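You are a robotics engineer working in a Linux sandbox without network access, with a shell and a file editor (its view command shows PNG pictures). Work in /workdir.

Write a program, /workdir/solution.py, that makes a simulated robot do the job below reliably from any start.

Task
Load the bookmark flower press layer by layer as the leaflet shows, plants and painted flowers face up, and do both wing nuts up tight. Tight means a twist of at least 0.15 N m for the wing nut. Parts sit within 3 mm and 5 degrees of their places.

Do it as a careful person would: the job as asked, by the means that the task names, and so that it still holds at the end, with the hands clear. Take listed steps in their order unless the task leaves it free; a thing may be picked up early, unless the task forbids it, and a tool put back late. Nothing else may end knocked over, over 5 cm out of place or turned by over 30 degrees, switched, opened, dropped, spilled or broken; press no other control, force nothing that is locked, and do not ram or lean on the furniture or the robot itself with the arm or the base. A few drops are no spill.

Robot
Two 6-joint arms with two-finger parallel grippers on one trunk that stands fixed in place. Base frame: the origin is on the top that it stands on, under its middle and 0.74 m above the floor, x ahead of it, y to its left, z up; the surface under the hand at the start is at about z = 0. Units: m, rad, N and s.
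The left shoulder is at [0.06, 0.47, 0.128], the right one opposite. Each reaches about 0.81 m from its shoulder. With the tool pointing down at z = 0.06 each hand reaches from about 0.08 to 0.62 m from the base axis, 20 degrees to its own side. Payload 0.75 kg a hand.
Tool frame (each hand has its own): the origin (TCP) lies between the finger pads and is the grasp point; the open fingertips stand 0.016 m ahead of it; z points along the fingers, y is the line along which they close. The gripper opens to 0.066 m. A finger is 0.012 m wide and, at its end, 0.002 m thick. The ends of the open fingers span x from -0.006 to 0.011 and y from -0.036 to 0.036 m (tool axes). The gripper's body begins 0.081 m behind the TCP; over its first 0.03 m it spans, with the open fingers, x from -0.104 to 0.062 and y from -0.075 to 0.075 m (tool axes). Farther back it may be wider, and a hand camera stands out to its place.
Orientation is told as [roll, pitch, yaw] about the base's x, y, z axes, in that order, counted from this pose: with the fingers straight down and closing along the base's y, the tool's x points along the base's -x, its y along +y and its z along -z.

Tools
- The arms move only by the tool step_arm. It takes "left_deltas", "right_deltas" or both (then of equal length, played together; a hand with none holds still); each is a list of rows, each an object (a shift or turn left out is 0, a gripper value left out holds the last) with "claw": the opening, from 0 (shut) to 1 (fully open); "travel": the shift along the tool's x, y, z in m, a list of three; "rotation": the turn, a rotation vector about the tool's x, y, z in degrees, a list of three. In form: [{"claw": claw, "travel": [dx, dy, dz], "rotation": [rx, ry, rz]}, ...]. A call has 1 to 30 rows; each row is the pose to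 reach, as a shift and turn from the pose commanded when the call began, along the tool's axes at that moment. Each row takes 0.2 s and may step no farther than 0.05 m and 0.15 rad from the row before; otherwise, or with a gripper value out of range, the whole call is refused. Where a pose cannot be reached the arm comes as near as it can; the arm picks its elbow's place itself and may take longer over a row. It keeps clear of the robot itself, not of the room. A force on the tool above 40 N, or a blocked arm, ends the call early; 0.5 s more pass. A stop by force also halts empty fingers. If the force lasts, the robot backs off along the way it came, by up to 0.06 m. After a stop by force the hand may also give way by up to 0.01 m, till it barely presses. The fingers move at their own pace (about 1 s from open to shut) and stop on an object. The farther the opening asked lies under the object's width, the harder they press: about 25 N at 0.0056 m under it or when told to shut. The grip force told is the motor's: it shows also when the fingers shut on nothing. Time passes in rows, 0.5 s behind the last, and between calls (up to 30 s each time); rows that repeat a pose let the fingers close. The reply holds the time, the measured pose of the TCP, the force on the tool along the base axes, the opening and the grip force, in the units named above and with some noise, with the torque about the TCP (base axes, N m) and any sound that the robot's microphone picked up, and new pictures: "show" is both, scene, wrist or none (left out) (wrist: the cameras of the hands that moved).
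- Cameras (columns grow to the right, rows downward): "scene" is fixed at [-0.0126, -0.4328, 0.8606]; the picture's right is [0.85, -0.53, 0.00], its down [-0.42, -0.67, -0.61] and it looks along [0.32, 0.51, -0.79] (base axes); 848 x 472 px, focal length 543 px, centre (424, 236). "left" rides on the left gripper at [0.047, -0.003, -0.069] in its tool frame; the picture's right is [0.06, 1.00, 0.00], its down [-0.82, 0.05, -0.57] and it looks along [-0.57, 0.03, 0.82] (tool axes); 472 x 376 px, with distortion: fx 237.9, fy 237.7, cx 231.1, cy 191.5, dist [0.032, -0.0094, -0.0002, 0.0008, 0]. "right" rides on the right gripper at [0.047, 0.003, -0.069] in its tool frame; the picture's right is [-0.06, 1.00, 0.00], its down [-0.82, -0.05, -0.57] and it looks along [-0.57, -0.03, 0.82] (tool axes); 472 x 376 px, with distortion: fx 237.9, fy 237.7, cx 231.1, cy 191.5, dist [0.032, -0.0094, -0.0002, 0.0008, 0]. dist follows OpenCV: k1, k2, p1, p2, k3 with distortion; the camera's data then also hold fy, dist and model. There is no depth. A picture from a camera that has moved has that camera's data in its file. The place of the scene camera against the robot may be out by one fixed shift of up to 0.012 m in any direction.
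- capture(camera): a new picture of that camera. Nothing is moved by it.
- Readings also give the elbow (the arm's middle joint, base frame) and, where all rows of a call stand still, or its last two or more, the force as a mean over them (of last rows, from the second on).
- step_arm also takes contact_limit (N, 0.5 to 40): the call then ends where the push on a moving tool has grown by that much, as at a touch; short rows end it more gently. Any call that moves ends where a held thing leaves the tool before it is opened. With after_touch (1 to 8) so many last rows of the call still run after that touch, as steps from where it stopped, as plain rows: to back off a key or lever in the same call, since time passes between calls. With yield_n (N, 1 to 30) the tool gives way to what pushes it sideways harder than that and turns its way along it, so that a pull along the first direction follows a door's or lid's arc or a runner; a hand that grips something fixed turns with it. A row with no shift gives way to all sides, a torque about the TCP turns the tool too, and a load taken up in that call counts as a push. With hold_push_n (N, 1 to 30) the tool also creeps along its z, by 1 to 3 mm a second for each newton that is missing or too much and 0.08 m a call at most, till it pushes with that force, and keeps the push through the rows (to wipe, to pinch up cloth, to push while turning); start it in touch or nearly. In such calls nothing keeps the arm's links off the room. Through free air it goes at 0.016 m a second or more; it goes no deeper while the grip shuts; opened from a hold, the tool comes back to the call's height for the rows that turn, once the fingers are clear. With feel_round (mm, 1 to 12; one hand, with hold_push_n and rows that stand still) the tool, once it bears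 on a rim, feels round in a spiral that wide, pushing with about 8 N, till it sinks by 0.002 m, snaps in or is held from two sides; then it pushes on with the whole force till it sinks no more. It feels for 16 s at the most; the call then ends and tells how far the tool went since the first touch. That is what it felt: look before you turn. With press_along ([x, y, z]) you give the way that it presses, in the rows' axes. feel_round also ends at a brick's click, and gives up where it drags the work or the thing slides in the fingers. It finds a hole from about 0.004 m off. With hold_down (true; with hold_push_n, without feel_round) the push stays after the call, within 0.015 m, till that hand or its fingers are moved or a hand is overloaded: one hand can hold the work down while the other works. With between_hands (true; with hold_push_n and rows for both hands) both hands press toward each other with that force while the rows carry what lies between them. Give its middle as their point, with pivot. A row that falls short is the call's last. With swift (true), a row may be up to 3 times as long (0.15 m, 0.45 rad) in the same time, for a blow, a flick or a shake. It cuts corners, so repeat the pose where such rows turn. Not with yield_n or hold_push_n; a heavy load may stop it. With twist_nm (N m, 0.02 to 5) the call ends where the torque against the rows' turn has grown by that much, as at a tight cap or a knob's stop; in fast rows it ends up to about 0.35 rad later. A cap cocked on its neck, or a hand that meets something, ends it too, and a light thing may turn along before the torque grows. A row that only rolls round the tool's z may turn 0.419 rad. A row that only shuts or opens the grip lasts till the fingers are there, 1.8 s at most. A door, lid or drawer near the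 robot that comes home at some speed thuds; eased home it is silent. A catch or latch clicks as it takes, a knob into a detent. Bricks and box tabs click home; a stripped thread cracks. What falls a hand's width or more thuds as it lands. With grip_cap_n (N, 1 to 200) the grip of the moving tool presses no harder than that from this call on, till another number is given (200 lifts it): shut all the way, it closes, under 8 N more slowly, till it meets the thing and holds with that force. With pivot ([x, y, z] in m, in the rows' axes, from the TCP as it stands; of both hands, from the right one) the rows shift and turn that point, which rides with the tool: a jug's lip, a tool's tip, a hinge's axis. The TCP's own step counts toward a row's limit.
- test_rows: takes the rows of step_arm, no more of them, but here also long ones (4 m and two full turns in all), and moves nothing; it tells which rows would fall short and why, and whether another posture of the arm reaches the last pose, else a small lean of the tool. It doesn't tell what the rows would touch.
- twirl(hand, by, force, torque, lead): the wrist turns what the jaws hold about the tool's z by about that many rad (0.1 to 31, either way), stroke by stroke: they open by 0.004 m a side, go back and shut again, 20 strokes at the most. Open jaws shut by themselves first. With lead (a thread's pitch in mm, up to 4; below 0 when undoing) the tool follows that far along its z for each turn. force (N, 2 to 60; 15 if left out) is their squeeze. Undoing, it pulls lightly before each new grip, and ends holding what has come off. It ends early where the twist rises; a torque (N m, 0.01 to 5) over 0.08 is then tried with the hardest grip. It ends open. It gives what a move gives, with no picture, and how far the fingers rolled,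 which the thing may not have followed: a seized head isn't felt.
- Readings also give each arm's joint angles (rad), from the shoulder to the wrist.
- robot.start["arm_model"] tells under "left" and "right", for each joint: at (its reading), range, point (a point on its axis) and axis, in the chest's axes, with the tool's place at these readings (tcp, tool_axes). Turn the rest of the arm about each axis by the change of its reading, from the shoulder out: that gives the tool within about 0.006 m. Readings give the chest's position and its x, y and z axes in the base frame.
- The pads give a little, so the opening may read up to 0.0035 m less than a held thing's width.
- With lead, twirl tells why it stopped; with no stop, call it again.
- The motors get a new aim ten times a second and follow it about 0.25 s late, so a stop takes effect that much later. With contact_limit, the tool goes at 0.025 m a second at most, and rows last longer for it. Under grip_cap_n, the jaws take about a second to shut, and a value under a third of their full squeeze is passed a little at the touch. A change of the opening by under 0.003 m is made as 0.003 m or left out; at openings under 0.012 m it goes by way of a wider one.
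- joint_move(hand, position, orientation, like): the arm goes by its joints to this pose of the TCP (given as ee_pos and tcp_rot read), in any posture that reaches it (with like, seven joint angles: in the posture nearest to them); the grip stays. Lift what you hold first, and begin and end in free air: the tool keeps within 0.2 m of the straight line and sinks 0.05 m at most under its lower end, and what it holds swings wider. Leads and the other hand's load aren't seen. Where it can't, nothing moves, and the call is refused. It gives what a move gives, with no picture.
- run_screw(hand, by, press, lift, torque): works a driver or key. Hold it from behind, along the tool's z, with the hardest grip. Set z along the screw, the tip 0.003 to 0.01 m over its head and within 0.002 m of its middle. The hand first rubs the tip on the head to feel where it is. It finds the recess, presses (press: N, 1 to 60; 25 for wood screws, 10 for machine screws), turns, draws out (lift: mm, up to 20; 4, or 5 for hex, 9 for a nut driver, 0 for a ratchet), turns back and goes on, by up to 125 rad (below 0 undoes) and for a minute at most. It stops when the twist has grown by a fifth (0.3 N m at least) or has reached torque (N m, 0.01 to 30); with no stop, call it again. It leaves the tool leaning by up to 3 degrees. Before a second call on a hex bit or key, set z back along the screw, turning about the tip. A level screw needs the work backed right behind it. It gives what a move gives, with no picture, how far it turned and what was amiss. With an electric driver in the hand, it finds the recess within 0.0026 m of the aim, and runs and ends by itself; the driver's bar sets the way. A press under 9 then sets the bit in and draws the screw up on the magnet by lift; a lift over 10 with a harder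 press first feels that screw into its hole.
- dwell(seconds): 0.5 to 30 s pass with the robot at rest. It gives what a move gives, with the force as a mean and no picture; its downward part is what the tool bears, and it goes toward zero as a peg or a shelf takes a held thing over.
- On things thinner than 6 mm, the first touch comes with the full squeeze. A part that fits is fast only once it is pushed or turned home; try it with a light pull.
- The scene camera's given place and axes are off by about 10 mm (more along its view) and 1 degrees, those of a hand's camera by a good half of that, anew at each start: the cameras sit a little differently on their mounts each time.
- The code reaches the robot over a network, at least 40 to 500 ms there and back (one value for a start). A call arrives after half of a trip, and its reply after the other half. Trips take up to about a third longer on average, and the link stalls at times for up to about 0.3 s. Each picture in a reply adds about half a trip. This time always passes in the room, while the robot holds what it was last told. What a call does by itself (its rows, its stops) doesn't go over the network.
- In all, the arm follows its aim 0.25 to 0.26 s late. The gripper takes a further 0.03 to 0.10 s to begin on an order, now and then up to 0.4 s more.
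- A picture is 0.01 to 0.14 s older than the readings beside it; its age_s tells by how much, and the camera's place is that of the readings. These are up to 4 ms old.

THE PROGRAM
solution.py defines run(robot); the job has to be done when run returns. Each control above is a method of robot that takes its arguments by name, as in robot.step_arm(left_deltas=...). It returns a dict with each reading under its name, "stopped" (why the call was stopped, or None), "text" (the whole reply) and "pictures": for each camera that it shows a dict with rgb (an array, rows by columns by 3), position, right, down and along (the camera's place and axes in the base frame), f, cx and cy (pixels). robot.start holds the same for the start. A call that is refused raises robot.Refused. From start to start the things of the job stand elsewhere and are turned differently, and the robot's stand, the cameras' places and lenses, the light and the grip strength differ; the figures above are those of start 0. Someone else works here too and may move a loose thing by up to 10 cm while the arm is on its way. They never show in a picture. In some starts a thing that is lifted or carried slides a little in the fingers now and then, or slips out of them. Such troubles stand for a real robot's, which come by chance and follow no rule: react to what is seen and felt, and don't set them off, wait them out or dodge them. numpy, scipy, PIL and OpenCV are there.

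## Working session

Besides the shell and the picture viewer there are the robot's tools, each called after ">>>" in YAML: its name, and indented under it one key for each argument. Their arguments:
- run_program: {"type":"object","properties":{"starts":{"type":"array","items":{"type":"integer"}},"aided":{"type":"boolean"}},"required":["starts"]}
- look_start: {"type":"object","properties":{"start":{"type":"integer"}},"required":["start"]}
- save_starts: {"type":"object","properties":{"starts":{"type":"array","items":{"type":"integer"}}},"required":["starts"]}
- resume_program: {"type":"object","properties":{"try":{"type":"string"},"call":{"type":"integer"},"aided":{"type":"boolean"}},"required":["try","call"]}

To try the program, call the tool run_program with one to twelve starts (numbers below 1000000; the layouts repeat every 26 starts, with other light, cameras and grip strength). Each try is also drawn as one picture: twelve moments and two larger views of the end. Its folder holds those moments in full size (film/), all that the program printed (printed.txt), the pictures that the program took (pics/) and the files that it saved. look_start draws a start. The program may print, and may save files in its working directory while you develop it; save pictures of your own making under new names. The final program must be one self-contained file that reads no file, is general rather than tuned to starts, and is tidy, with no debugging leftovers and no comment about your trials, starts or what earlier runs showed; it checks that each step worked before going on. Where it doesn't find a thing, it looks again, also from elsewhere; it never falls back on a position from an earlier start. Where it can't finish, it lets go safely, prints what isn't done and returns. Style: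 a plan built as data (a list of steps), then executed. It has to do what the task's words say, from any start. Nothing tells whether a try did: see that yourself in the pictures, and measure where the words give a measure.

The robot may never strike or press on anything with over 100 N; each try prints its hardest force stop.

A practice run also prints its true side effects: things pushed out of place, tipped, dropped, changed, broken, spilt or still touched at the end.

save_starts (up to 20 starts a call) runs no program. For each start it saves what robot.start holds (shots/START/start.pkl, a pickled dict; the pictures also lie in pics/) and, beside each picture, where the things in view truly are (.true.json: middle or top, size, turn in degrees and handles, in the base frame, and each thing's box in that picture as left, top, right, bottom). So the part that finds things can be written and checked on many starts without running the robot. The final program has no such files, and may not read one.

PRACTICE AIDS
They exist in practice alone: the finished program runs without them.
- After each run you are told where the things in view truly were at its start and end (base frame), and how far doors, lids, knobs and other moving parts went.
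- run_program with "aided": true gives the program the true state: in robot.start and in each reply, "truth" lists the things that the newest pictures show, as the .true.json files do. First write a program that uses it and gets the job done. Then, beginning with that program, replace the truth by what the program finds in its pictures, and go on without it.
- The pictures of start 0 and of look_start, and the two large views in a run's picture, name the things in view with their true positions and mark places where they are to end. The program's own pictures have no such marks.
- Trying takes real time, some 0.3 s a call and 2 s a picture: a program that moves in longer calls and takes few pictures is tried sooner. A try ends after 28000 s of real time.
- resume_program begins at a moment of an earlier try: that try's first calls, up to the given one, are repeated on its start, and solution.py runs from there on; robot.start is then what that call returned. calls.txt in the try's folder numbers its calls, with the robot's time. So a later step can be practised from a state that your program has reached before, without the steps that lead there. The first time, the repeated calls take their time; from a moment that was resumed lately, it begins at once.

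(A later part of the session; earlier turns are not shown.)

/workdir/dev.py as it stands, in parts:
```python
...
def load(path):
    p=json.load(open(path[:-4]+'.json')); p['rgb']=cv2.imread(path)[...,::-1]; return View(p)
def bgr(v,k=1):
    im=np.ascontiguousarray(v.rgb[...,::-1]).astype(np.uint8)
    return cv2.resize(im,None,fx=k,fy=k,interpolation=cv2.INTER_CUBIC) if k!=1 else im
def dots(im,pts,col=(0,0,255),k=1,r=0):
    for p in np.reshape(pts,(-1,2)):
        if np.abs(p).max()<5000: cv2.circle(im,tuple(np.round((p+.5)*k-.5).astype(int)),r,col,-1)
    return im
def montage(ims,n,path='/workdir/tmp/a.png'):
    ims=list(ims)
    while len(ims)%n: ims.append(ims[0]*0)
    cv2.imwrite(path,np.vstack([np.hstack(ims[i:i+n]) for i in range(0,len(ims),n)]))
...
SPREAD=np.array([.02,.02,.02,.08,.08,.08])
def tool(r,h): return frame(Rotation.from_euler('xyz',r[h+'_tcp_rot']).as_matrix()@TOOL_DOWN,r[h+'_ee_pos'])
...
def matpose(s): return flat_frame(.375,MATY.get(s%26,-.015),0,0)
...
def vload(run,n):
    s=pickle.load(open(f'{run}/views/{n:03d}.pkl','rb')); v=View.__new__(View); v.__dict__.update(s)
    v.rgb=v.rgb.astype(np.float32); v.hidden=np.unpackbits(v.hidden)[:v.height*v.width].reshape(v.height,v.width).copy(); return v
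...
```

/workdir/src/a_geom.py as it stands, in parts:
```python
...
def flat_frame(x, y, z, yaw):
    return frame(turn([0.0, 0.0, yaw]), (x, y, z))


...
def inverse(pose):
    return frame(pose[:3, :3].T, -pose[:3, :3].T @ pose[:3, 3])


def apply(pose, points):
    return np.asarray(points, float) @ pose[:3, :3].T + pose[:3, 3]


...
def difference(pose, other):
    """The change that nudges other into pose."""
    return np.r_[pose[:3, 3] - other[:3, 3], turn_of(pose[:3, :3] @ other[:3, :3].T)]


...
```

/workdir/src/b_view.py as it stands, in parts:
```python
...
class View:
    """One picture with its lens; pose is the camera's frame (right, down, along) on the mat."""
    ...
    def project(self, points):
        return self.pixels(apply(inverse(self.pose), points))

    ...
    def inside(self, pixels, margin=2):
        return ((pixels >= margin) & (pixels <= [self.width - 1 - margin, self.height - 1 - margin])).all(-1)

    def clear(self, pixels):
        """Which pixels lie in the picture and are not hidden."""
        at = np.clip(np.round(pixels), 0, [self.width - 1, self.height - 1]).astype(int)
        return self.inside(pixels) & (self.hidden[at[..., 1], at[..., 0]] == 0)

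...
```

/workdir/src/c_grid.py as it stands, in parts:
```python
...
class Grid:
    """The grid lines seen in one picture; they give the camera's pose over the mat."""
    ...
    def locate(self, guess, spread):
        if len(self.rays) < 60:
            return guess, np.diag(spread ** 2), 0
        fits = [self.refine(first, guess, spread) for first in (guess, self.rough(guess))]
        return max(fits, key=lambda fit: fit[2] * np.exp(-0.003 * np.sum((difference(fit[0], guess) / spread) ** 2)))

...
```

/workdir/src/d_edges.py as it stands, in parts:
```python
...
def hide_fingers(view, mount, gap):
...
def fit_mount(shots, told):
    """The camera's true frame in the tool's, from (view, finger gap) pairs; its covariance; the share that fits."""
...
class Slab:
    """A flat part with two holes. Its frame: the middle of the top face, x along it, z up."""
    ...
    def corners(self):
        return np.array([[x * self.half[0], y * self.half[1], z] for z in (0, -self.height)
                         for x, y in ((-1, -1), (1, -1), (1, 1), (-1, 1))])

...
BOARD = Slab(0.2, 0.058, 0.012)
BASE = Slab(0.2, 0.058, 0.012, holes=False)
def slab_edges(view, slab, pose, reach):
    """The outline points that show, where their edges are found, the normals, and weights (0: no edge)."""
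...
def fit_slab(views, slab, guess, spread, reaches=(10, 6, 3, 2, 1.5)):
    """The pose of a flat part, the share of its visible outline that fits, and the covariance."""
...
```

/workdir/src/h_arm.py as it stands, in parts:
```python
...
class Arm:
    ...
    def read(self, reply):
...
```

```bash
cd /workdir && cat dev.py exp/e4.py
```

```text
import glob,pickle,json,os
for f in sorted(glob.glob('/workdir/src/[a-w]_*.py')): exec(compile(open(f).read(),f,'exec'))
np.set_printoptions(precision=4,suppress=True,linewidth=170)
def load(path):
    p=json.load(open(path[:-4]+'.json')); p['rgb']=cv2.imread(path)[...,::-1]; return View(p)
def bgr(v,k=1):
    im=np.ascontiguousarray(v.rgb[...,::-1]).astype(np.uint8)
    return cv2.resize(im,None,fx=k,fy=k,interpolation=cv2.INTER_CUBIC) if k!=1 else im
def dots(im,pts,col=(0,0,255),k=1,r=0):
    for p in np.reshape(pts,(-1,2)):
        if np.abs(p).max()<5000: cv2.circle(im,tuple(np.round((p+.5)*k-.5).astype(int)),r,col,-1)
    return im
def montage(ims,n,path='/workdir/tmp/a.png'):
    ims=list(ims)
    while len(ims)%n: ims.append(ims[0]*0)
    cv2.imwrite(path,np.vstack([np.hstack(ims[i:i+n]) for i in range(0,len(ims),n)]))
def rectify(v,z,x0,x1,y0,y1,res):
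    X,Y=np.meshgrid(np.arange(x1,x0,-res),np.arange(y1,y0,-res),indexing='ij')
    px=v.project(np.stack([X,Y,X*0+z],-1)).astype(np.float32)
    return cv2.remap(bgr(v),px[...,0],px[...,1],cv2.INTER_CUBIC)
SPREAD=np.array([.02,.02,.02,.08,.08,.08])
def tool(r,h): return frame(Rotation.from_euler('xyz',r[h+'_tcp_rot']).as_matrix()@TOOL_DOWN,r[h+'_ee_pos'])
MATY={0:.035,20:.035,14:.085,19:.085,22:.085}
def matpose(s): return flat_frame(.375,MATY.get(s%26,-.015),0,0)
NOM=[(STRIP,flat_frame(x,y,.021,np.pi/2)) for x in(-.1,-.005,.09) for y in(-.255,.255)]+[(BASE,flat_frame(-.015,0,.02,np.pi/2)),(BOARD,flat_frame(.095,0,.02,np.pi/2))]
DEBUG['offline']=True
def vload(run,n):
    s=pickle.load(open(f'{run}/views/{n:03d}.pkl','rb')); v=View.__new__(View); v.__dict__.update(s)
    v.rgb=v.rgb.astype(np.float32); v.hidden=np.unpackbits(v.hidden)[:v.height*v.width].reshape(v.height,v.width).copy(); return v
def lastrun(s=None): return sorted(glob.glob('/workdir/runs/*_start%s'%('*' if s is None else s)))[-1]

def show_truth(*names):
    for t in DEBUG.get('truth',[]):
        if any(n in t['name'] for n in names): trace('   TRUTH',t['name'],t['centre'],t.get('yaw'),t.get('tilt'))
def run(robot):
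    rig=Rig(robot)
    for arm in rig.arms.values():
        arm.reset_to(tool_at((.24,.27*arm.side,.22),0,-.3))
    for arm in rig.arms.values():
        r=rig.call('capture',camera=arm.hand); trace(list(r))
        ok=arm.calibrate(arm.picture(r)); trace(arm.hand,ok,inverse(arm.place)[:3,3]*1e3)
        arm.look(r)
    arm=rig.arms['right']; H=np.pi/2
    v=arm.go_and_look(tool_at((-.015,-.15,.12),H))
    base,sh,_=fit_slab([v],BASE,flat_frame(-.015,0,.02,H),np.array([.01,.01,1e-4,1e-4,1e-4,.1])); trace('base',base[:3,3]*1e3,np.degrees(yaw_of(base)),sh)
    for x in (.09,-.005,-.1):
        v=arm.go_and_look(tool_at((x,-.315,.1),H),claw=.066)
        P,sh,_=fit_slab([v],STRIP,flat_frame(x,-.255,.021,H),np.array([.01,.01,1e-4,1e-4,1e-4,.1])); trace('strip',P[:3,3]*1e3,np.degrees(yaw_of(P)),sh)
        g=tool_at(apply(P,[-.062,0,-.009+TIP]),yaw_of(P))
        arm.go_and_look(shifted(g,[0,0,.02])); arm.settle(shifted(g,[0,0,.02]),limits=(.001,.003,.03))
        arm.go(g,pace=.008); arm.settle(g,limits=(.001,.001,.03))
        arm.look()
        r=arm.grip(0,grip_cap_n=12); trace('gap',arm.gap,r['right_grip_force'])
        held=inverse(arm.pose)@P
        for k in range(2):
            v=arm.look() if k==0 else arm.go_and_look(shifted(g,[0,0,.075]),pace=.015)
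            Q,sh,c=fit_slab([v],STRIP,v.tool@held,np.array([.004,.004,.003,.03,.05,.03])); d=difference(Q,v.tool@held); trace('held',d*1e3,sh,np.sqrt(np.diag(c))*1e3); held=inverse(v.tool)@Q
        for h in (.062,.054):
            want=shifted(base,[0,0,h+.004])
            v=arm.go_and_look(want@inverse(held),pace=.025)
            Q,sh,c=fit_slab([v],STRIP,v.tool@held,np.array([.004,.004,.003,.03,.05,.03])); d=difference(Q,v.tool@held); trace('held',d*1e3,sh); held=inverse(v.tool)@Q
            arm.settle(want@inverse(held),apply(held,STRIP.holes),(.0005,.0015,.03))
        for h in (.054,.04,.025,.012+{.09:0,-.005:.004,-.1:.008}[x]):
            want=shifted(base,[0,0,h])
            v=arm.go_and_look(want@inverse(held),pace=.003)
            Q,sh,c=fit_slab([v],STRIP,v.tool@held,np.array([.004,.004,.003,.03,.05,.03])); d=difference(Q,v.tool@held); trace('held',d*1e3,sh,'holes',(apply(Q,STRIP.holes)-apply(want,STRIP.holes)).ravel()*1e3,arm.force)
        arm.grip(.066); arm.look()
        v=arm.go_and_look(shifted(arm.pose,[0,0,.07]),tool_at((-.015,-.15,.12),H),pace=.02)
        show_truth('press','card','pansy','blotter')
```

View /workdir/start0/pics/000_scene.png

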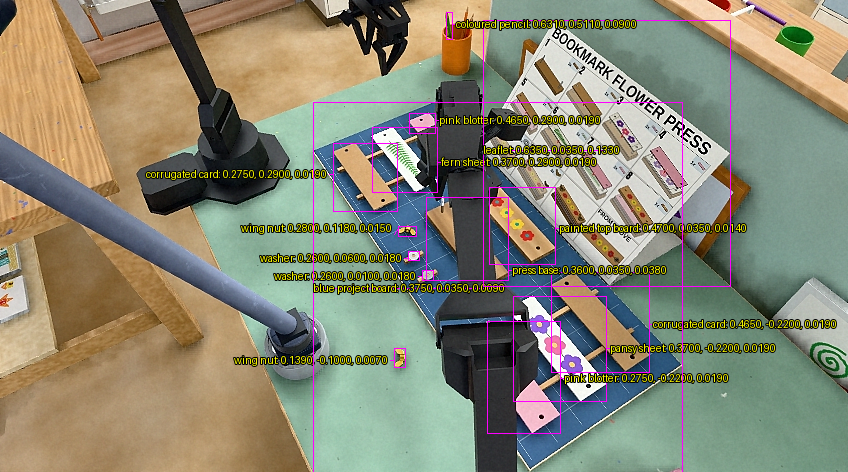

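```bash
cd /workdir && cat runs/007_start3/trace.txt | cut -c1-260; ls runs/007_start3 runs/007_start3/views; cat shots/3/pics/*scene*.true.json | head -c 3500
```

```text
c3 t0 NOTE capture None ['taken']
c3 t0 ['stopped', 'text', 'taken', 'truth', 'pictures']
c3 t0 left True [355.1 -24.   -0.2]
c3 t0 v1 look left n 783 surprise [-0.5  0.7 -0.1 -2.5 -1.1 -0.2] odd 0 tool [-136.   284.7  217.7]
c4 t0 NOTE capture None ['taken']
c4 t0 ['stopped', 'text', 'taken', 'truth', 'pictures']
c4 t0 right True [387.2 -18.4   0.1]
c4 t0 v2 look right n 987 surprise [ 0.013  0.242  0.071 -0.568  0.381 -0.152] odd 0 tool [-132.8 -257.   215.2]
c5 t10 v3 look right n 1895 surprise [  6.9  -4.7   1.5 -20.8   0.1   0.5] odd 5 tool [  -8.4 -156.2  119.5]
c5 t10 base [-15.    2.2  20. ] 89.96047735154356 0.95
c6 t13 v4 look right n 1102 surprise [ 0.8 -0.   0.4 -1.4  2.6 -1.1] odd 5 tool [  89.8 -317.4   99.9]
c6 t13 strip [  90.  -254.9   21. ] 90.02995995318912 0.9875
c7 t15 v5 look right n 859 surprise [-0.2  0.1  0.1 -1.4  0.5  1.9] odd 4 tool [  90.4 -316.8   48.4]
c7 t15 settle 0 worst 0.47
c11 t21 settle 3 worst 0.40
c12 t0 NOTE capture None ['taken']
c12 t0 v6 look right n 820 surprise [ 0.111  0.144  0.128  0.291  0.275 -0.828] odd 2 tool [  90.  -316.6   27.7]
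c13 t23 gap 0.0534 11.0
c14 t0 NOTE capture None ['taken']
c14 t0 v7 look right n 765 surprise [0.1 0.  0.  0.2 0.2 1.2] odd 2 tool [  90.4 -316.2   27.8]
c14 t0 held [ 0.3  0.2 -0.4  2.5 -2.   2.2] 0.8866666666666667 [0.1 0.1 0.1 1.6 9.8 1. ]
c15 t27 v8 look right n 625 surprise [-0.1 -0.1 -0.1  0.6  0.7 -1.4] odd 2 tool [  88.7 -316.9  101.8]
c15 t27 held [ 0.  -0.1  0.   1.1  1.4  0. ] 0.9066666666666666 [ 0.1  0.1  0.1  1.7 10.2  1. ]
c16 t31 v9 look right n 1238 surprise [ 0.1  0.3 -0.4 -0.5 -1.3 -1.1] odd 3 tool [-17.8 -58.9  91. ]
c16 t31 held [ 0.   0.5 -0.  -1.6  4.   0.2] 0.8733333333333333
c25 t44 settle 9 worst 0.80
c26 t45 v10 look right n 1177 surprise [ 0.2 -0.4  0.   1.7 -1.5  0.9] odd 8 tool [-14.1 -59.   86.5]
c26 t45 held [-0.  -0.2  0.   0.6 -3.8 -0.2] 0.86
c31 t52 settle 5 worst 0.75
c32 t54 v11 look right n 1187 surprise [0.1 0.1 0.2 1.3 1.2 0.3] odd 3 tool [-14.5 -59.1  81. ]
c32 t54 held [ 0.  -0.  -0.  -0.3  2.7 -0.1] 0.8666666666666667 holes [ 0.766  0.32  -0.36   0.441  0.32  -0.253] [-0.3  0.4  3.7]
c33 t56 v12 look right n 1138 surprise [ 0.064  0.024  0.359 -0.281  0.039 -0.23 ] odd 2 tool [-13.6 -58.4  76.1]
c33 t56 held [-0.1 -0.7  1.6 -8.6  6.1  1.5] 0.8590604026845637 holes [ 1.6  0.5 10.8  1.4  0.5 11.3] [ 3.6  4.5 14.8]
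c34 t60 NOTE step_arm stopped in row 10 (right hand): the held thing left the tool; the commanded pose is now the measured one ['stopped in row 10 (right hand): the held thing left the tool; the commanded pose is now the measured one']
runs/007_start3:
calls.txt
film
film.png
pics
printed.txt
solution.py
trace.txt
views

runs/007_start3/views:
001.pkl
002.pkl
003.pkl
004.pkl
005.pkl
006.pkl
007.pkl
008.pkl
009.pkl
010.pkl
011.pkl
012.pkl
{"time_s": 0.0, "things": [{"name": "corrugated card", "centre": [0.275, 0.24, 0.019], "size": [0.19, 0.054, 0.004], "yaw": -90.0, "tilt": 0, "foot_top_z": [0.017, 0.021], "box": [236, 239, 348, 288]}, {"name": "pansy sheet", "centre": [0.37, -0.27, 0.019], "size": [0.19, 0.054, 0.004], "yaw": -90.0, "tilt": 0, "foot_top_z": [0.017, 0.021], "box": [509, 144, 610, 188]}, {"name": "pink blotter", "centre": [0.465, 0.24, 0.019], "size": [0.19, 0.054, 0.004], "yaw": -90.0, "tilt": 0, "foot_top_z": [0.017, 0.021], "box": [256, 141, 333, 177]}, {"name": "corrugated card", "centre": [0.465, -0.27, 0.019], "size": [0.19, 0.054, 0.004], "yaw": -90.0, "tilt": 0, "foot_top_z": [0.017, 0.021], "box": [538, 98, 603, 128]}, {"name": "fern sheet", "centre": [0.37, 0.24, 0.019], "size": [0.19, 0.054, 0.004], "yaw": -90.0, "tilt": 0, "foot_top_z": [0.017, 0.021], "box": [233, 189, 341, 236]}, {"name": "pink blotter", "centre": [0.275, -0.27, 0.019], "size": [0.19, 0.054, 0.004], "yaw": -90.0, "tilt": 0, "foot_top_z": [0.017, 0.021], "box": [520, 194, 622, 238]}, {"name": "painted top board", "centre": [0.47, -0.015, 0.014], "size": [0.2, 0.058, 0.012], "yaw": -90.0, "tilt": 0, "foot_top_z": [0.008, 0.02], "box": [360, 120, 472, 163]}, {"name": "washer", "centre": [0.26, 0.01, 0.018], "size": [0.02, 0.02, 0.002], "yaw": -90.0, "tilt": 0, "foot_top_z": [0.017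, 0.019], "box": [418, 244, 429, 255]}, {"name": "washer", "centre": [0.26, -0.04, 0.018], "size": [0.02, 0.02, 0.002], "yaw": -90.0, "tilt": 0, "foot_top_z": [0.017, 0.019], "box": [445, 239, 457, 250]}, {"name": "wing nut", "centre": [0.222, 0.057, 0.013], "size": [0.033, 0.014, 0.017], "yaw": 99.0, "tilt": 118, "foot_top_z": [0.003, 0.024], "box": [391, 269, 410, 282]}, {"name": "wing nut", "centre": [0.222, -0.113, 0.015], "size": [0.033, 0.014, 0.017], "yaw": -17.0, "tilt": 90, "foot_top_z": [0.008, 0.022], "box": [490, 249, 501, 268]}, {"name": "press base", "centre": [0.36, -0.015, 0.038], "size": [0.2, 0.058, 0.06], "yaw": -90.0, "tilt": 0, "foot_top_z": [0.008, 0.068], "box": [370, 170, 484, 219]}, {"name": "blue project board", "centre": [0.375, -0.015, 0.009], "size": [0.78, 0.32, 0.017], "yaw": -90.0, "tilt": 0, "foot_top_z": [0.0, 0.017], "box": [213, 79, 637, 312]}, {"name": "leaflet", "centre": [0.635, -0.015, 0.133], "size": [0.42, 0.193, 0.265], "yaw": -90.0, "tilt": 0, "foot_top_z": [0.0, 0.265], "box": [265, 0, 522, 125]}]}
```

```bash
cd /workdir && cat > t.py <<'E'
exec(open('dev.py').read())
run='runs/007_start3'
montage([bgr(vload(run,n),1.3) for n in (1,2,3,4,7,9,10,11,12)],3)
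E
python t.py
```

```text
(no output)
```

View /workdir/tmp/a.png

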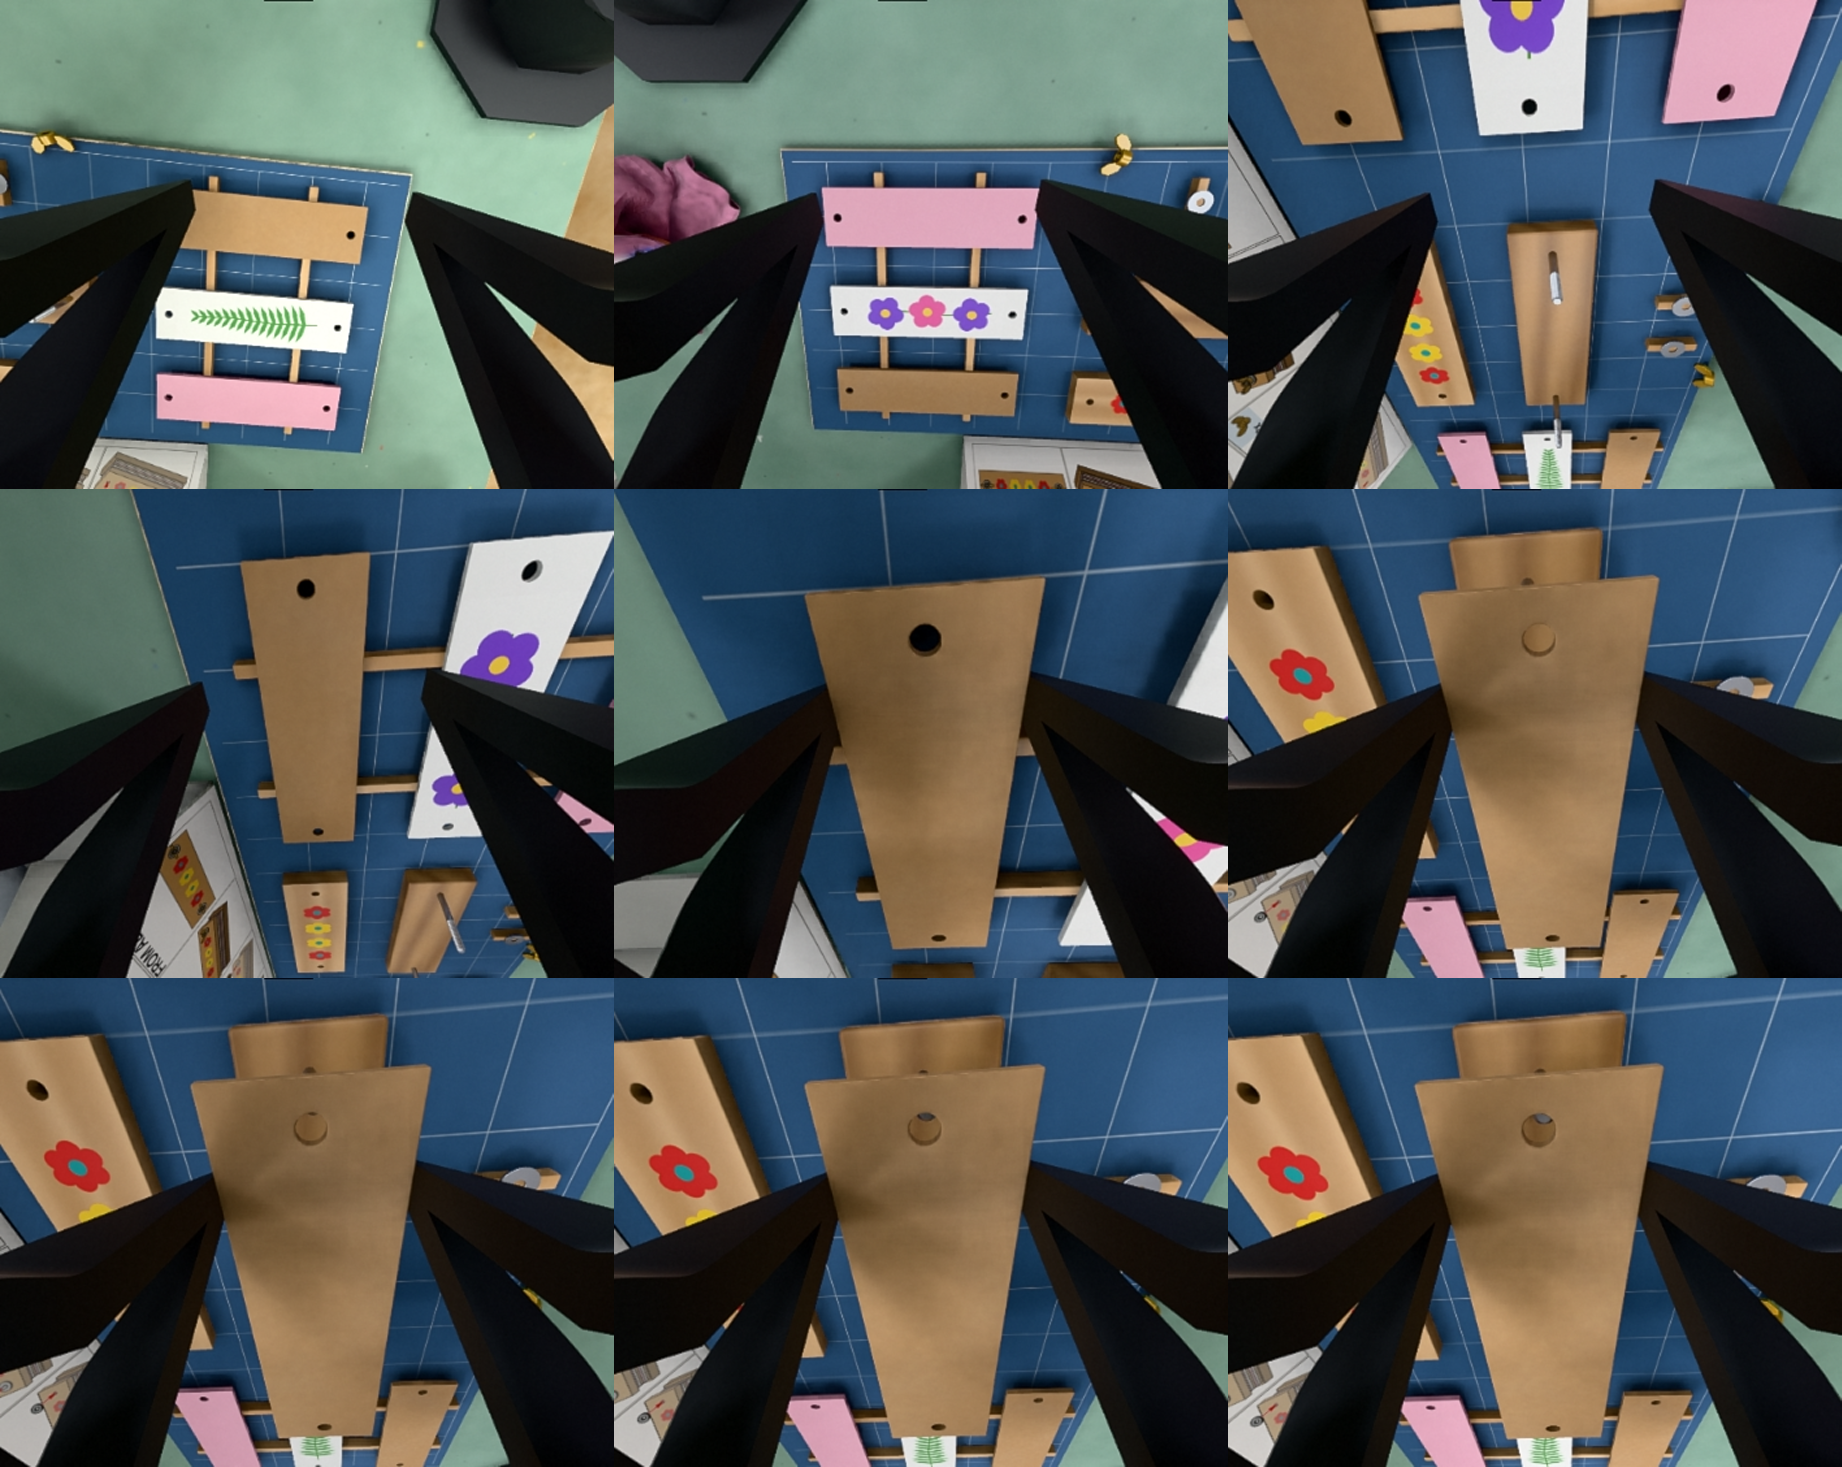

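```bash
cd /workdir && cat > t.py <<'E'
exec(open('dev.py').read())
run='runs/007_start3'
v=vload(run,3)
g=Grid(v); p,c,n=g.locate(v.pose,np.array([.005]*3+[.02]*3)); print(difference(p,v.pose)*1e3,n)
k=6
ims=[]
for pose in (v.pose,p):
    v.pose=pose
    base,sh,_=fit_slab([v],BASE,flat_frame(-.015,0,.02,np.pi/2),np.array([.01,.01,1e-4,1e-4,1e-4,.1])); print(base[:3,3]*1e3,sh)
    T=flat_frame(-.015,0,.02,np.pi/2)
    im=bgr(v,k)
    dots(im,v.project(apply(T,BASE.corners())),(0,0,255),k,2)
    for h in BASE.holes:
        dots(im,v.project(apply(T,h+np.outer(np.linspace(0,.048,9),[0,0,1]))),(0,0,255),k,2)
    pts,spots,nn,w=slab_edges(v,BASE,base,2)
    dots(im,spots,(0,255,0),k,1)
    ims.append(im[150*k:360*k,195*k:310*k])
montage(ims,2)
E
python t.py
```

```text
[ 0.0736  0.0144 -0.0166 -0.0108  0.2157 -0.0407] 1895
[-15.0002   2.2335  20.011 ] 0.95
[-14.9552   2.241   20.0109] 0.9583333333333334
```

View /workdir/tmp/a.png

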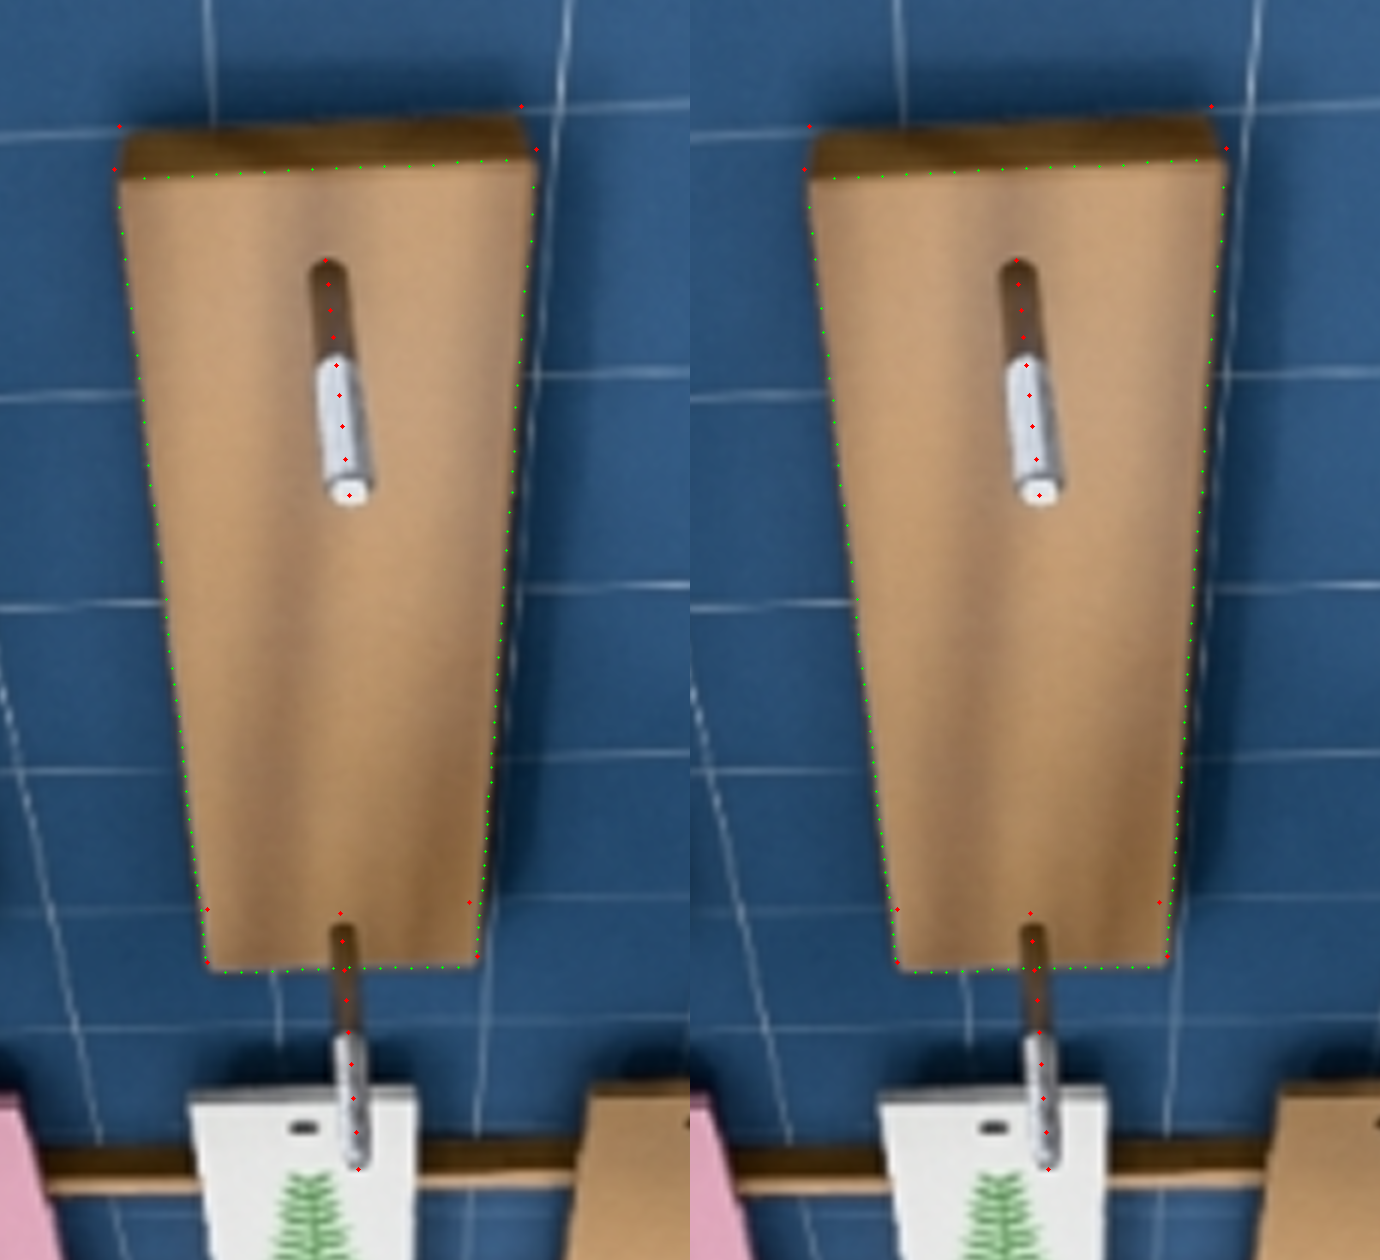

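```bash
cd /workdir && cat > t.py <<'E'
exec(open('dev.py').read())
run='runs/007_start3'
v=vload(run,3)
base,sh,c=fit_slab([v],BASE,flat_frame(-.015,0,.02,np.pi/2),np.array([.01,.01,1e-2,1e-4,1e-4,.1])); print(base[:3,3]*1e3,sh,np.sqrt(np.diag(c))*1e3)
for n in (4,):
    v=vload(run,n)
    base,sh,c=fit_slab([v,vload(run,3)],BASE,flat_frame(-.015,0,.02,np.pi/2),np.array([.01,.01,1e-2,1e-4,1e-4,.1])); print(base[:3,3]*1e3,sh,np.sqrt(np.diag(c))*1e3)
    base,sh,c=fit_slab([v,vload(run,3)],BOARD,flat_frame(.095,0,.02,np.pi/2),np.array([.01,.01,1e-2,1e-4,1e-4,.1])); print(base[:3,3]*1e3,sh,np.sqrt(np.diag(c))*1e3)
E
python t.py; cat t10.py; cat exp/e2.py
```

```text
[-14.9696   1.7536  20.7683] 0.9833333333333333 [0.126  0.8375 0.5714 0.1    0.1    2.1721]
[-14.993    0.9792  21.5626] 0.78125 [0.1357 0.5533 0.2722 0.0999 0.1    2.0808]
[94.9671  0.174  19.7666] 0.809322033898305 [0.14   0.8222 0.4045 0.0999 0.1    2.1781]
from dev import *
import copy
D=[]
def add(s,st,r,h):
    v=View(r['pictures'][h]); v0=View(st['pictures'][h])
    if (s,h) not in MO: MO[s,h]=fit_mount([(v0,.066)],inverse(tool(st,h))@v0.told)[0]
    hide_fingers(v,MO[s,h],r[h+'_finger_gap'])
    g=Grid(v); p,c,n=g.locate(inverse(matpose(s))@tool(r,h)@MO[s,h],SPREAD); v.pose=p
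    if n<500: return
    c,ax,lv=g.match(p,1.5); S=[]
    for slab,P in NOM[:7]:
        if np.linalg.norm(P[:3,3]-p[:3,3])>.4: continue
        pts,sp,no,good=slab_edges(v,slab,P,3); good=good>.9; oh=np.abs(pts[:,1])+.9*np.abs(np.abs(pts[:,0])-HOLE_SPAN/2)<.006
        if good.sum()>20 and good.mean()>.2: S.append((P,pts[good],sp[good],no[good],oh[good]))
    D.append((v,g,g.rays[c][::2],ax[::2],lv[::2],S))
MO={}
for s in (1,3,4):
    st,log=pickle.load(open('runs/005_start%s/log.pkl'%s,'rb'))
    for h,tag,qc,r in log:
        if tag in('roll','pose'): add(s,st,r,h)
for s in range(26):
    st=pickle.load(open(f'shots/{s}/start.pkl','rb'))
    for h in('left','right'): add(s,st,st,h)
print(len(D))
N=28
def errs(x,d,pose):
    v,g,rays,ax,lv,S=d; g=copy.copy(g); g.rays=rays; idx=np.round(lv/.0497).astype(int)+np.where(ax==0,3,14)
    e=[g.errors(nudged(pose,np.r_[0,0,-x[25],0,0,0]),slice(None),ax,lv+x[idx])*2]
    for P,pts,sp,no,oh in S:
        q=pts.copy(); c=np.sign(q[:,:1])*[HOLE_SPAN/2,0,0]
        q[oh]=(c*(1+x[22]/HOLE_SPAN)+(q-c)*(1+x[23]/HOLE_RADIUS))[oh]
        e.append(((v.pixels(apply(inverse(pose)@P,q))-sp)*no).sum(1)+x[24]*100*~oh+x[26]*100*oh)
    return np.concatenate(e)
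x=np.zeros(N); P=[d[0].pose for d in D]
for it in range(7):
    H=np.zeros((N,N)); b=np.zeros(N); K=[]; E=[]
    for i,d in enumerate(D):
        e=errs(x,d,P[i]); w=1/(1+(e/.5)**2); E.append(e)
        A=np.stack([errs(x+np.eye(N)[k]*1e-5,d,P[i])-e for k in range(N)],1)/1e-5
        B=np.stack([errs(x,d,nudged(P[i],np.eye(6)[k]*1e-5))-e for k in range(6)],1)/1e-5
        BB=np.linalg.inv(B.T@(B*w[:,None])); AB=A.T@(B*w[:,None])
        H+=A.T@(A*w[:,None])-AB@BB@AB.T; b+=A.T@(w*e)-AB@BB@B.T@(w*e); K.append((BB@B.T@(w*e),BB@AB.T))
    H+=np.eye(N)*1e3; b+=x*1e3
    dx=-np.linalg.solve(H,b); x+=dx; P=[nudged(p,-k[0]-k[1]@dx) for p,k in zip(P,K)]
print('grid med',np.median(np.abs(np.concatenate([e[:len(d[3])] for e,d in zip(E,D)])))/2,'slab med',np.median(np.abs(np.concatenate([e[len(d[3]):] for e,d in zip(E,D)]))))
print(((GRID_LINES[0]+x[:7])*1e3).round(2).tolist()); print(((GRID_LINES[1]+x[7:22])*1e3).round(2).tolist()); print('span',HOLE_SPAN+x[22],'r',HOLE_RADIUS+x[23],'bias',x[24]*100,x[26]*100,'dz',x[25])
ims=[]
for i in (4,5,7,15,24,33):
    v=D[i][0]; im=bgr(v); 
    for Pp,pts,sp,no,oh in D[i][5]: dots(im,sp)
    im[v.hidden>0]//=2; im[...,1][v.hidden>0]+=50; ims.append(im)
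montage(ims,3)

import pickle
def ori(yaw,pitch=0,roll=0):
    return Rotation.from_euler('xyz',[roll,pitch,yaw],degrees=True).as_matrix()@TOOL_DOWN
def run(robot):
    st=robot.start
    chest=frame(np.array(st['chest axes']).T,st['chest position'])
    log=[]
    for h,sg in (('right',1),('left',-1)):
        ch=Chain(st['arm_model'][h],chest)
        S={}
        def note(tag,r,qc):
            log.append((h,tag,qc.copy(),{k:v for k,v in r.items() if k not in('truth',)}))
        def jm(T):
            e=Rotation.from_matrix(T[:3,:3]@TOOL_DOWN).as_euler('xyz')
            r=robot.joint_move(hand=h,position=list(T[:3,3]),orientation=list(e))
            q=np.array(r[h+'_joint angles'])[Chain.JOINTS]
            S['q']=ch.solve(T,q); note('jm',r,S['q']); print(r['text'])
        def play(qs,tag,show='wrist',claw=None):
            T0=ch.forward(S['q']); rows=[]
            for q in qs:
                d=inverse(T0)@ch.forward(q)
                rows.append({'travel':list(d[:3,3]),'rotation':list(np.degrees(turn_of(d)))})
                if claw is not None: rows[-1]['claw']=claw
            r=robot.step_arm(**{h+'_deltas':rows},show=show); S['q']=np.array(qs[-1]); note(tag,r,S['q'])
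        def to(q,tag,**k):
            n=int(np.ceil(max(1,np.abs(q-S['q']).max()/.07)))
            qs=[S['q']+(q-S['q'])*i/n for i in range(1,n+1)]
            while len(qs)>30: play(qs[:30],'x',show='none'); qs=qs[30:]
            play(qs,tag,**k)
        jm(frame(ori(90*sg),(.34,-.13*sg+.0,.13)))
        q0=S['q'].copy()
        play([q0],'still')
        for k in [1,2,3,4,5,6,5,4,3,2,1,0,-1,-2,-3,-4,-5,-6,-5,-4,-3,-2,-1,0]:
            play([q0+k*.005],'sweep',show='wrist' if k%2==0 else 'none')
        for rep in range(3):
            q1=q0+np.random.RandomState(rep).uniform(-.02,.02,6)
            play([q1+.022*(1-i/14)*(-1)**i for i in range(14) for _ in range(2)]+[q1],'dither')
        for a in (-1.2,-.6,.6,1.2,0):
            to(q0+np.array([0,0,0,0,0,a]),'roll')
        for c in (.75,.5,.3,1):
            play([q0]*3,'claw',claw=c)
        for T in [frame(ori(90*sg),(.27,-.25*sg,.08)),frame(ori(90*sg),(.46,-.25*sg,.08)),frame(turn([sg*.3,0,0])@ori(90*sg),(.36,-.02*sg,.1)),frame(turn([0,-.7,0])@ori(180),(.28,-.12*sg,.1)),frame(ori(0),(.25,-.3*sg,.2))]:
            q=ch.solve(T,S['q'])
            if q is None or abs(q[5])>3: print('no',T,q); continue
            to(q,'pose')
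    pickle.dump((st,log),open('log.pkl','wb'))
```

```bash
cd /workdir && cat > t12.py <<'E'
from dev import *
V=[];MO={}
def add(s,st,r,h):
    v=View(r['pictures'][h]); v0=View(st['pictures'][h])
    if (s,h) not in MO: MO[s,h]=fit_mount([(v0,.066)],inverse(tool(st,h))@v0.told)[0]
    hide_fingers(v,MO[s,h],r[h+'_finger_gap'])
    g=Grid(v); p,c,n=g.locate(inverse(matpose(s))@tool(r,h)@MO[s,h],SPREAD); v.pose=p
    v.tag=(s,h); v.rgb=v.rgb.astype(np.uint8)
    if n>=500: V.append(v.__dict__)
for s in (1,3,4):
    st,log=pickle.load(open('runs/005_start%s/log.pkl'%s,'rb'))
    for h,tag,qc,r in log:
        if tag in('roll','pose'): add(s,st,r,h)
for s in range(26):
    st=pickle.load(open(f'shots/{s}/start.pkl','rb'))
    for h in('left','right'): add(s,st,st,h)
pickle.dump(V,open('tmp/V.pkl','wb')); print(len(V))
E
python t12.py; cat >> dev.py <<'E'
def allviews():
    out=[]
    for s in pickle.load(open('/workdir/tmp/V.pkl','rb')):
        v=View.__new__(View); v.__dict__.update(s); v.rgb=v.rgb.astype(np.float32); out.append(v)
    return out
E
cat > t.py <<'E'
from dev import *
V=allviews()
for s in (1,3,4):
    vs=[v for v in V if v.tag[0]==s and np.linalg.norm(v.pose[:3,3])<.36]
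    for H in (.012,.014):
        B=Slab(.2,.058,H,False)
        base,sh,c=fit_slab(vs,B,flat_frame(-.015,0,.008+H,np.pi/2),np.array([.01,.01,1e-2,1e-4,1e-4,.1]),(4,3,2,1.5)); print(len(vs),base[:3,3]*1e3,sh,np.sqrt(np.diag(c))*1e3)
    base,sh,c=fit_slab(vs,BOARD,flat_frame(.095,0,.02,np.pi/2),np.array([.01,.01,1e-2,1e-4,1e-4,.1]),(4,3,2,1.5)); print(len(vs),base[:3,3]*1e3,sh,np.sqrt(np.diag(c))*1e3)
ims=[]
T=flat_frame(-.015,0,.022,np.pi/2)
for v in V:
    for h in BASE.holes:
        c=apply(T,h+[0,0,.025]); px=v.project(c)
        if np.linalg.norm(v.pose[:3,3]-c)<.2 and v.clear(px[None])[0] and v.inside(px,45) and len(ims)<12:
            k=5; im=bgr(v,k); dots(im,v.project(apply(T,h+np.outer([0,.01,.02,.03,.04,.046],[0,0,1]))),(0,0,255),k,1)
            x,y=np.round(px).astype(int); ims.append(im[(y-42)*k:(y+42)*k,(x-42)*k:(x+42)*k])
montage(ims,4)
E
python t.py
```

```text
101
18 [-15.0432   0.0632  21.7127] 0.7304116865869854 [0.0385 0.1364 0.0778 0.0997 0.1    0.6688]
18 [-15.0478   0.0915  21.7226] 0.7594433399602386 [0.0386 0.1274 0.0776 0.0997 0.1    0.6691]
18 [94.9495 -0.0377 19.8524] 0.9299103504482478 [0.0672 0.0955 0.0777 0.0995 0.1    0.7927]
18 [-15.0713  -0.0656  21.7373] 0.7690776376907764 [0.0365 0.1107 0.0776 0.0996 0.1    0.6509]
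18 [-15.0746  -0.1175  21.7419] 0.7786613651424784 [0.0366 0.1094 0.0774 0.0996 0.1    0.6508]
18 [94.9502 -0.0412 19.8937] 0.935429056924384 [0.0644 0.0865 0.0772 0.0995 0.1    0.7734]
19 [-15.0882   0.0136  21.8462] 0.757498404594767 [0.0365 0.1279 0.0707 0.0996 0.1    0.6433]
19 [-15.0891   0.0145  21.8456] 0.7573248407643313 [0.0365 0.1284 0.0708 0.0996 0.1    0.6424]
19 [94.9292 -0.0612 19.8759] 0.9452523524379812 [0.0649 0.0877 0.0724 0.0994 0.0999 0.7957]
```

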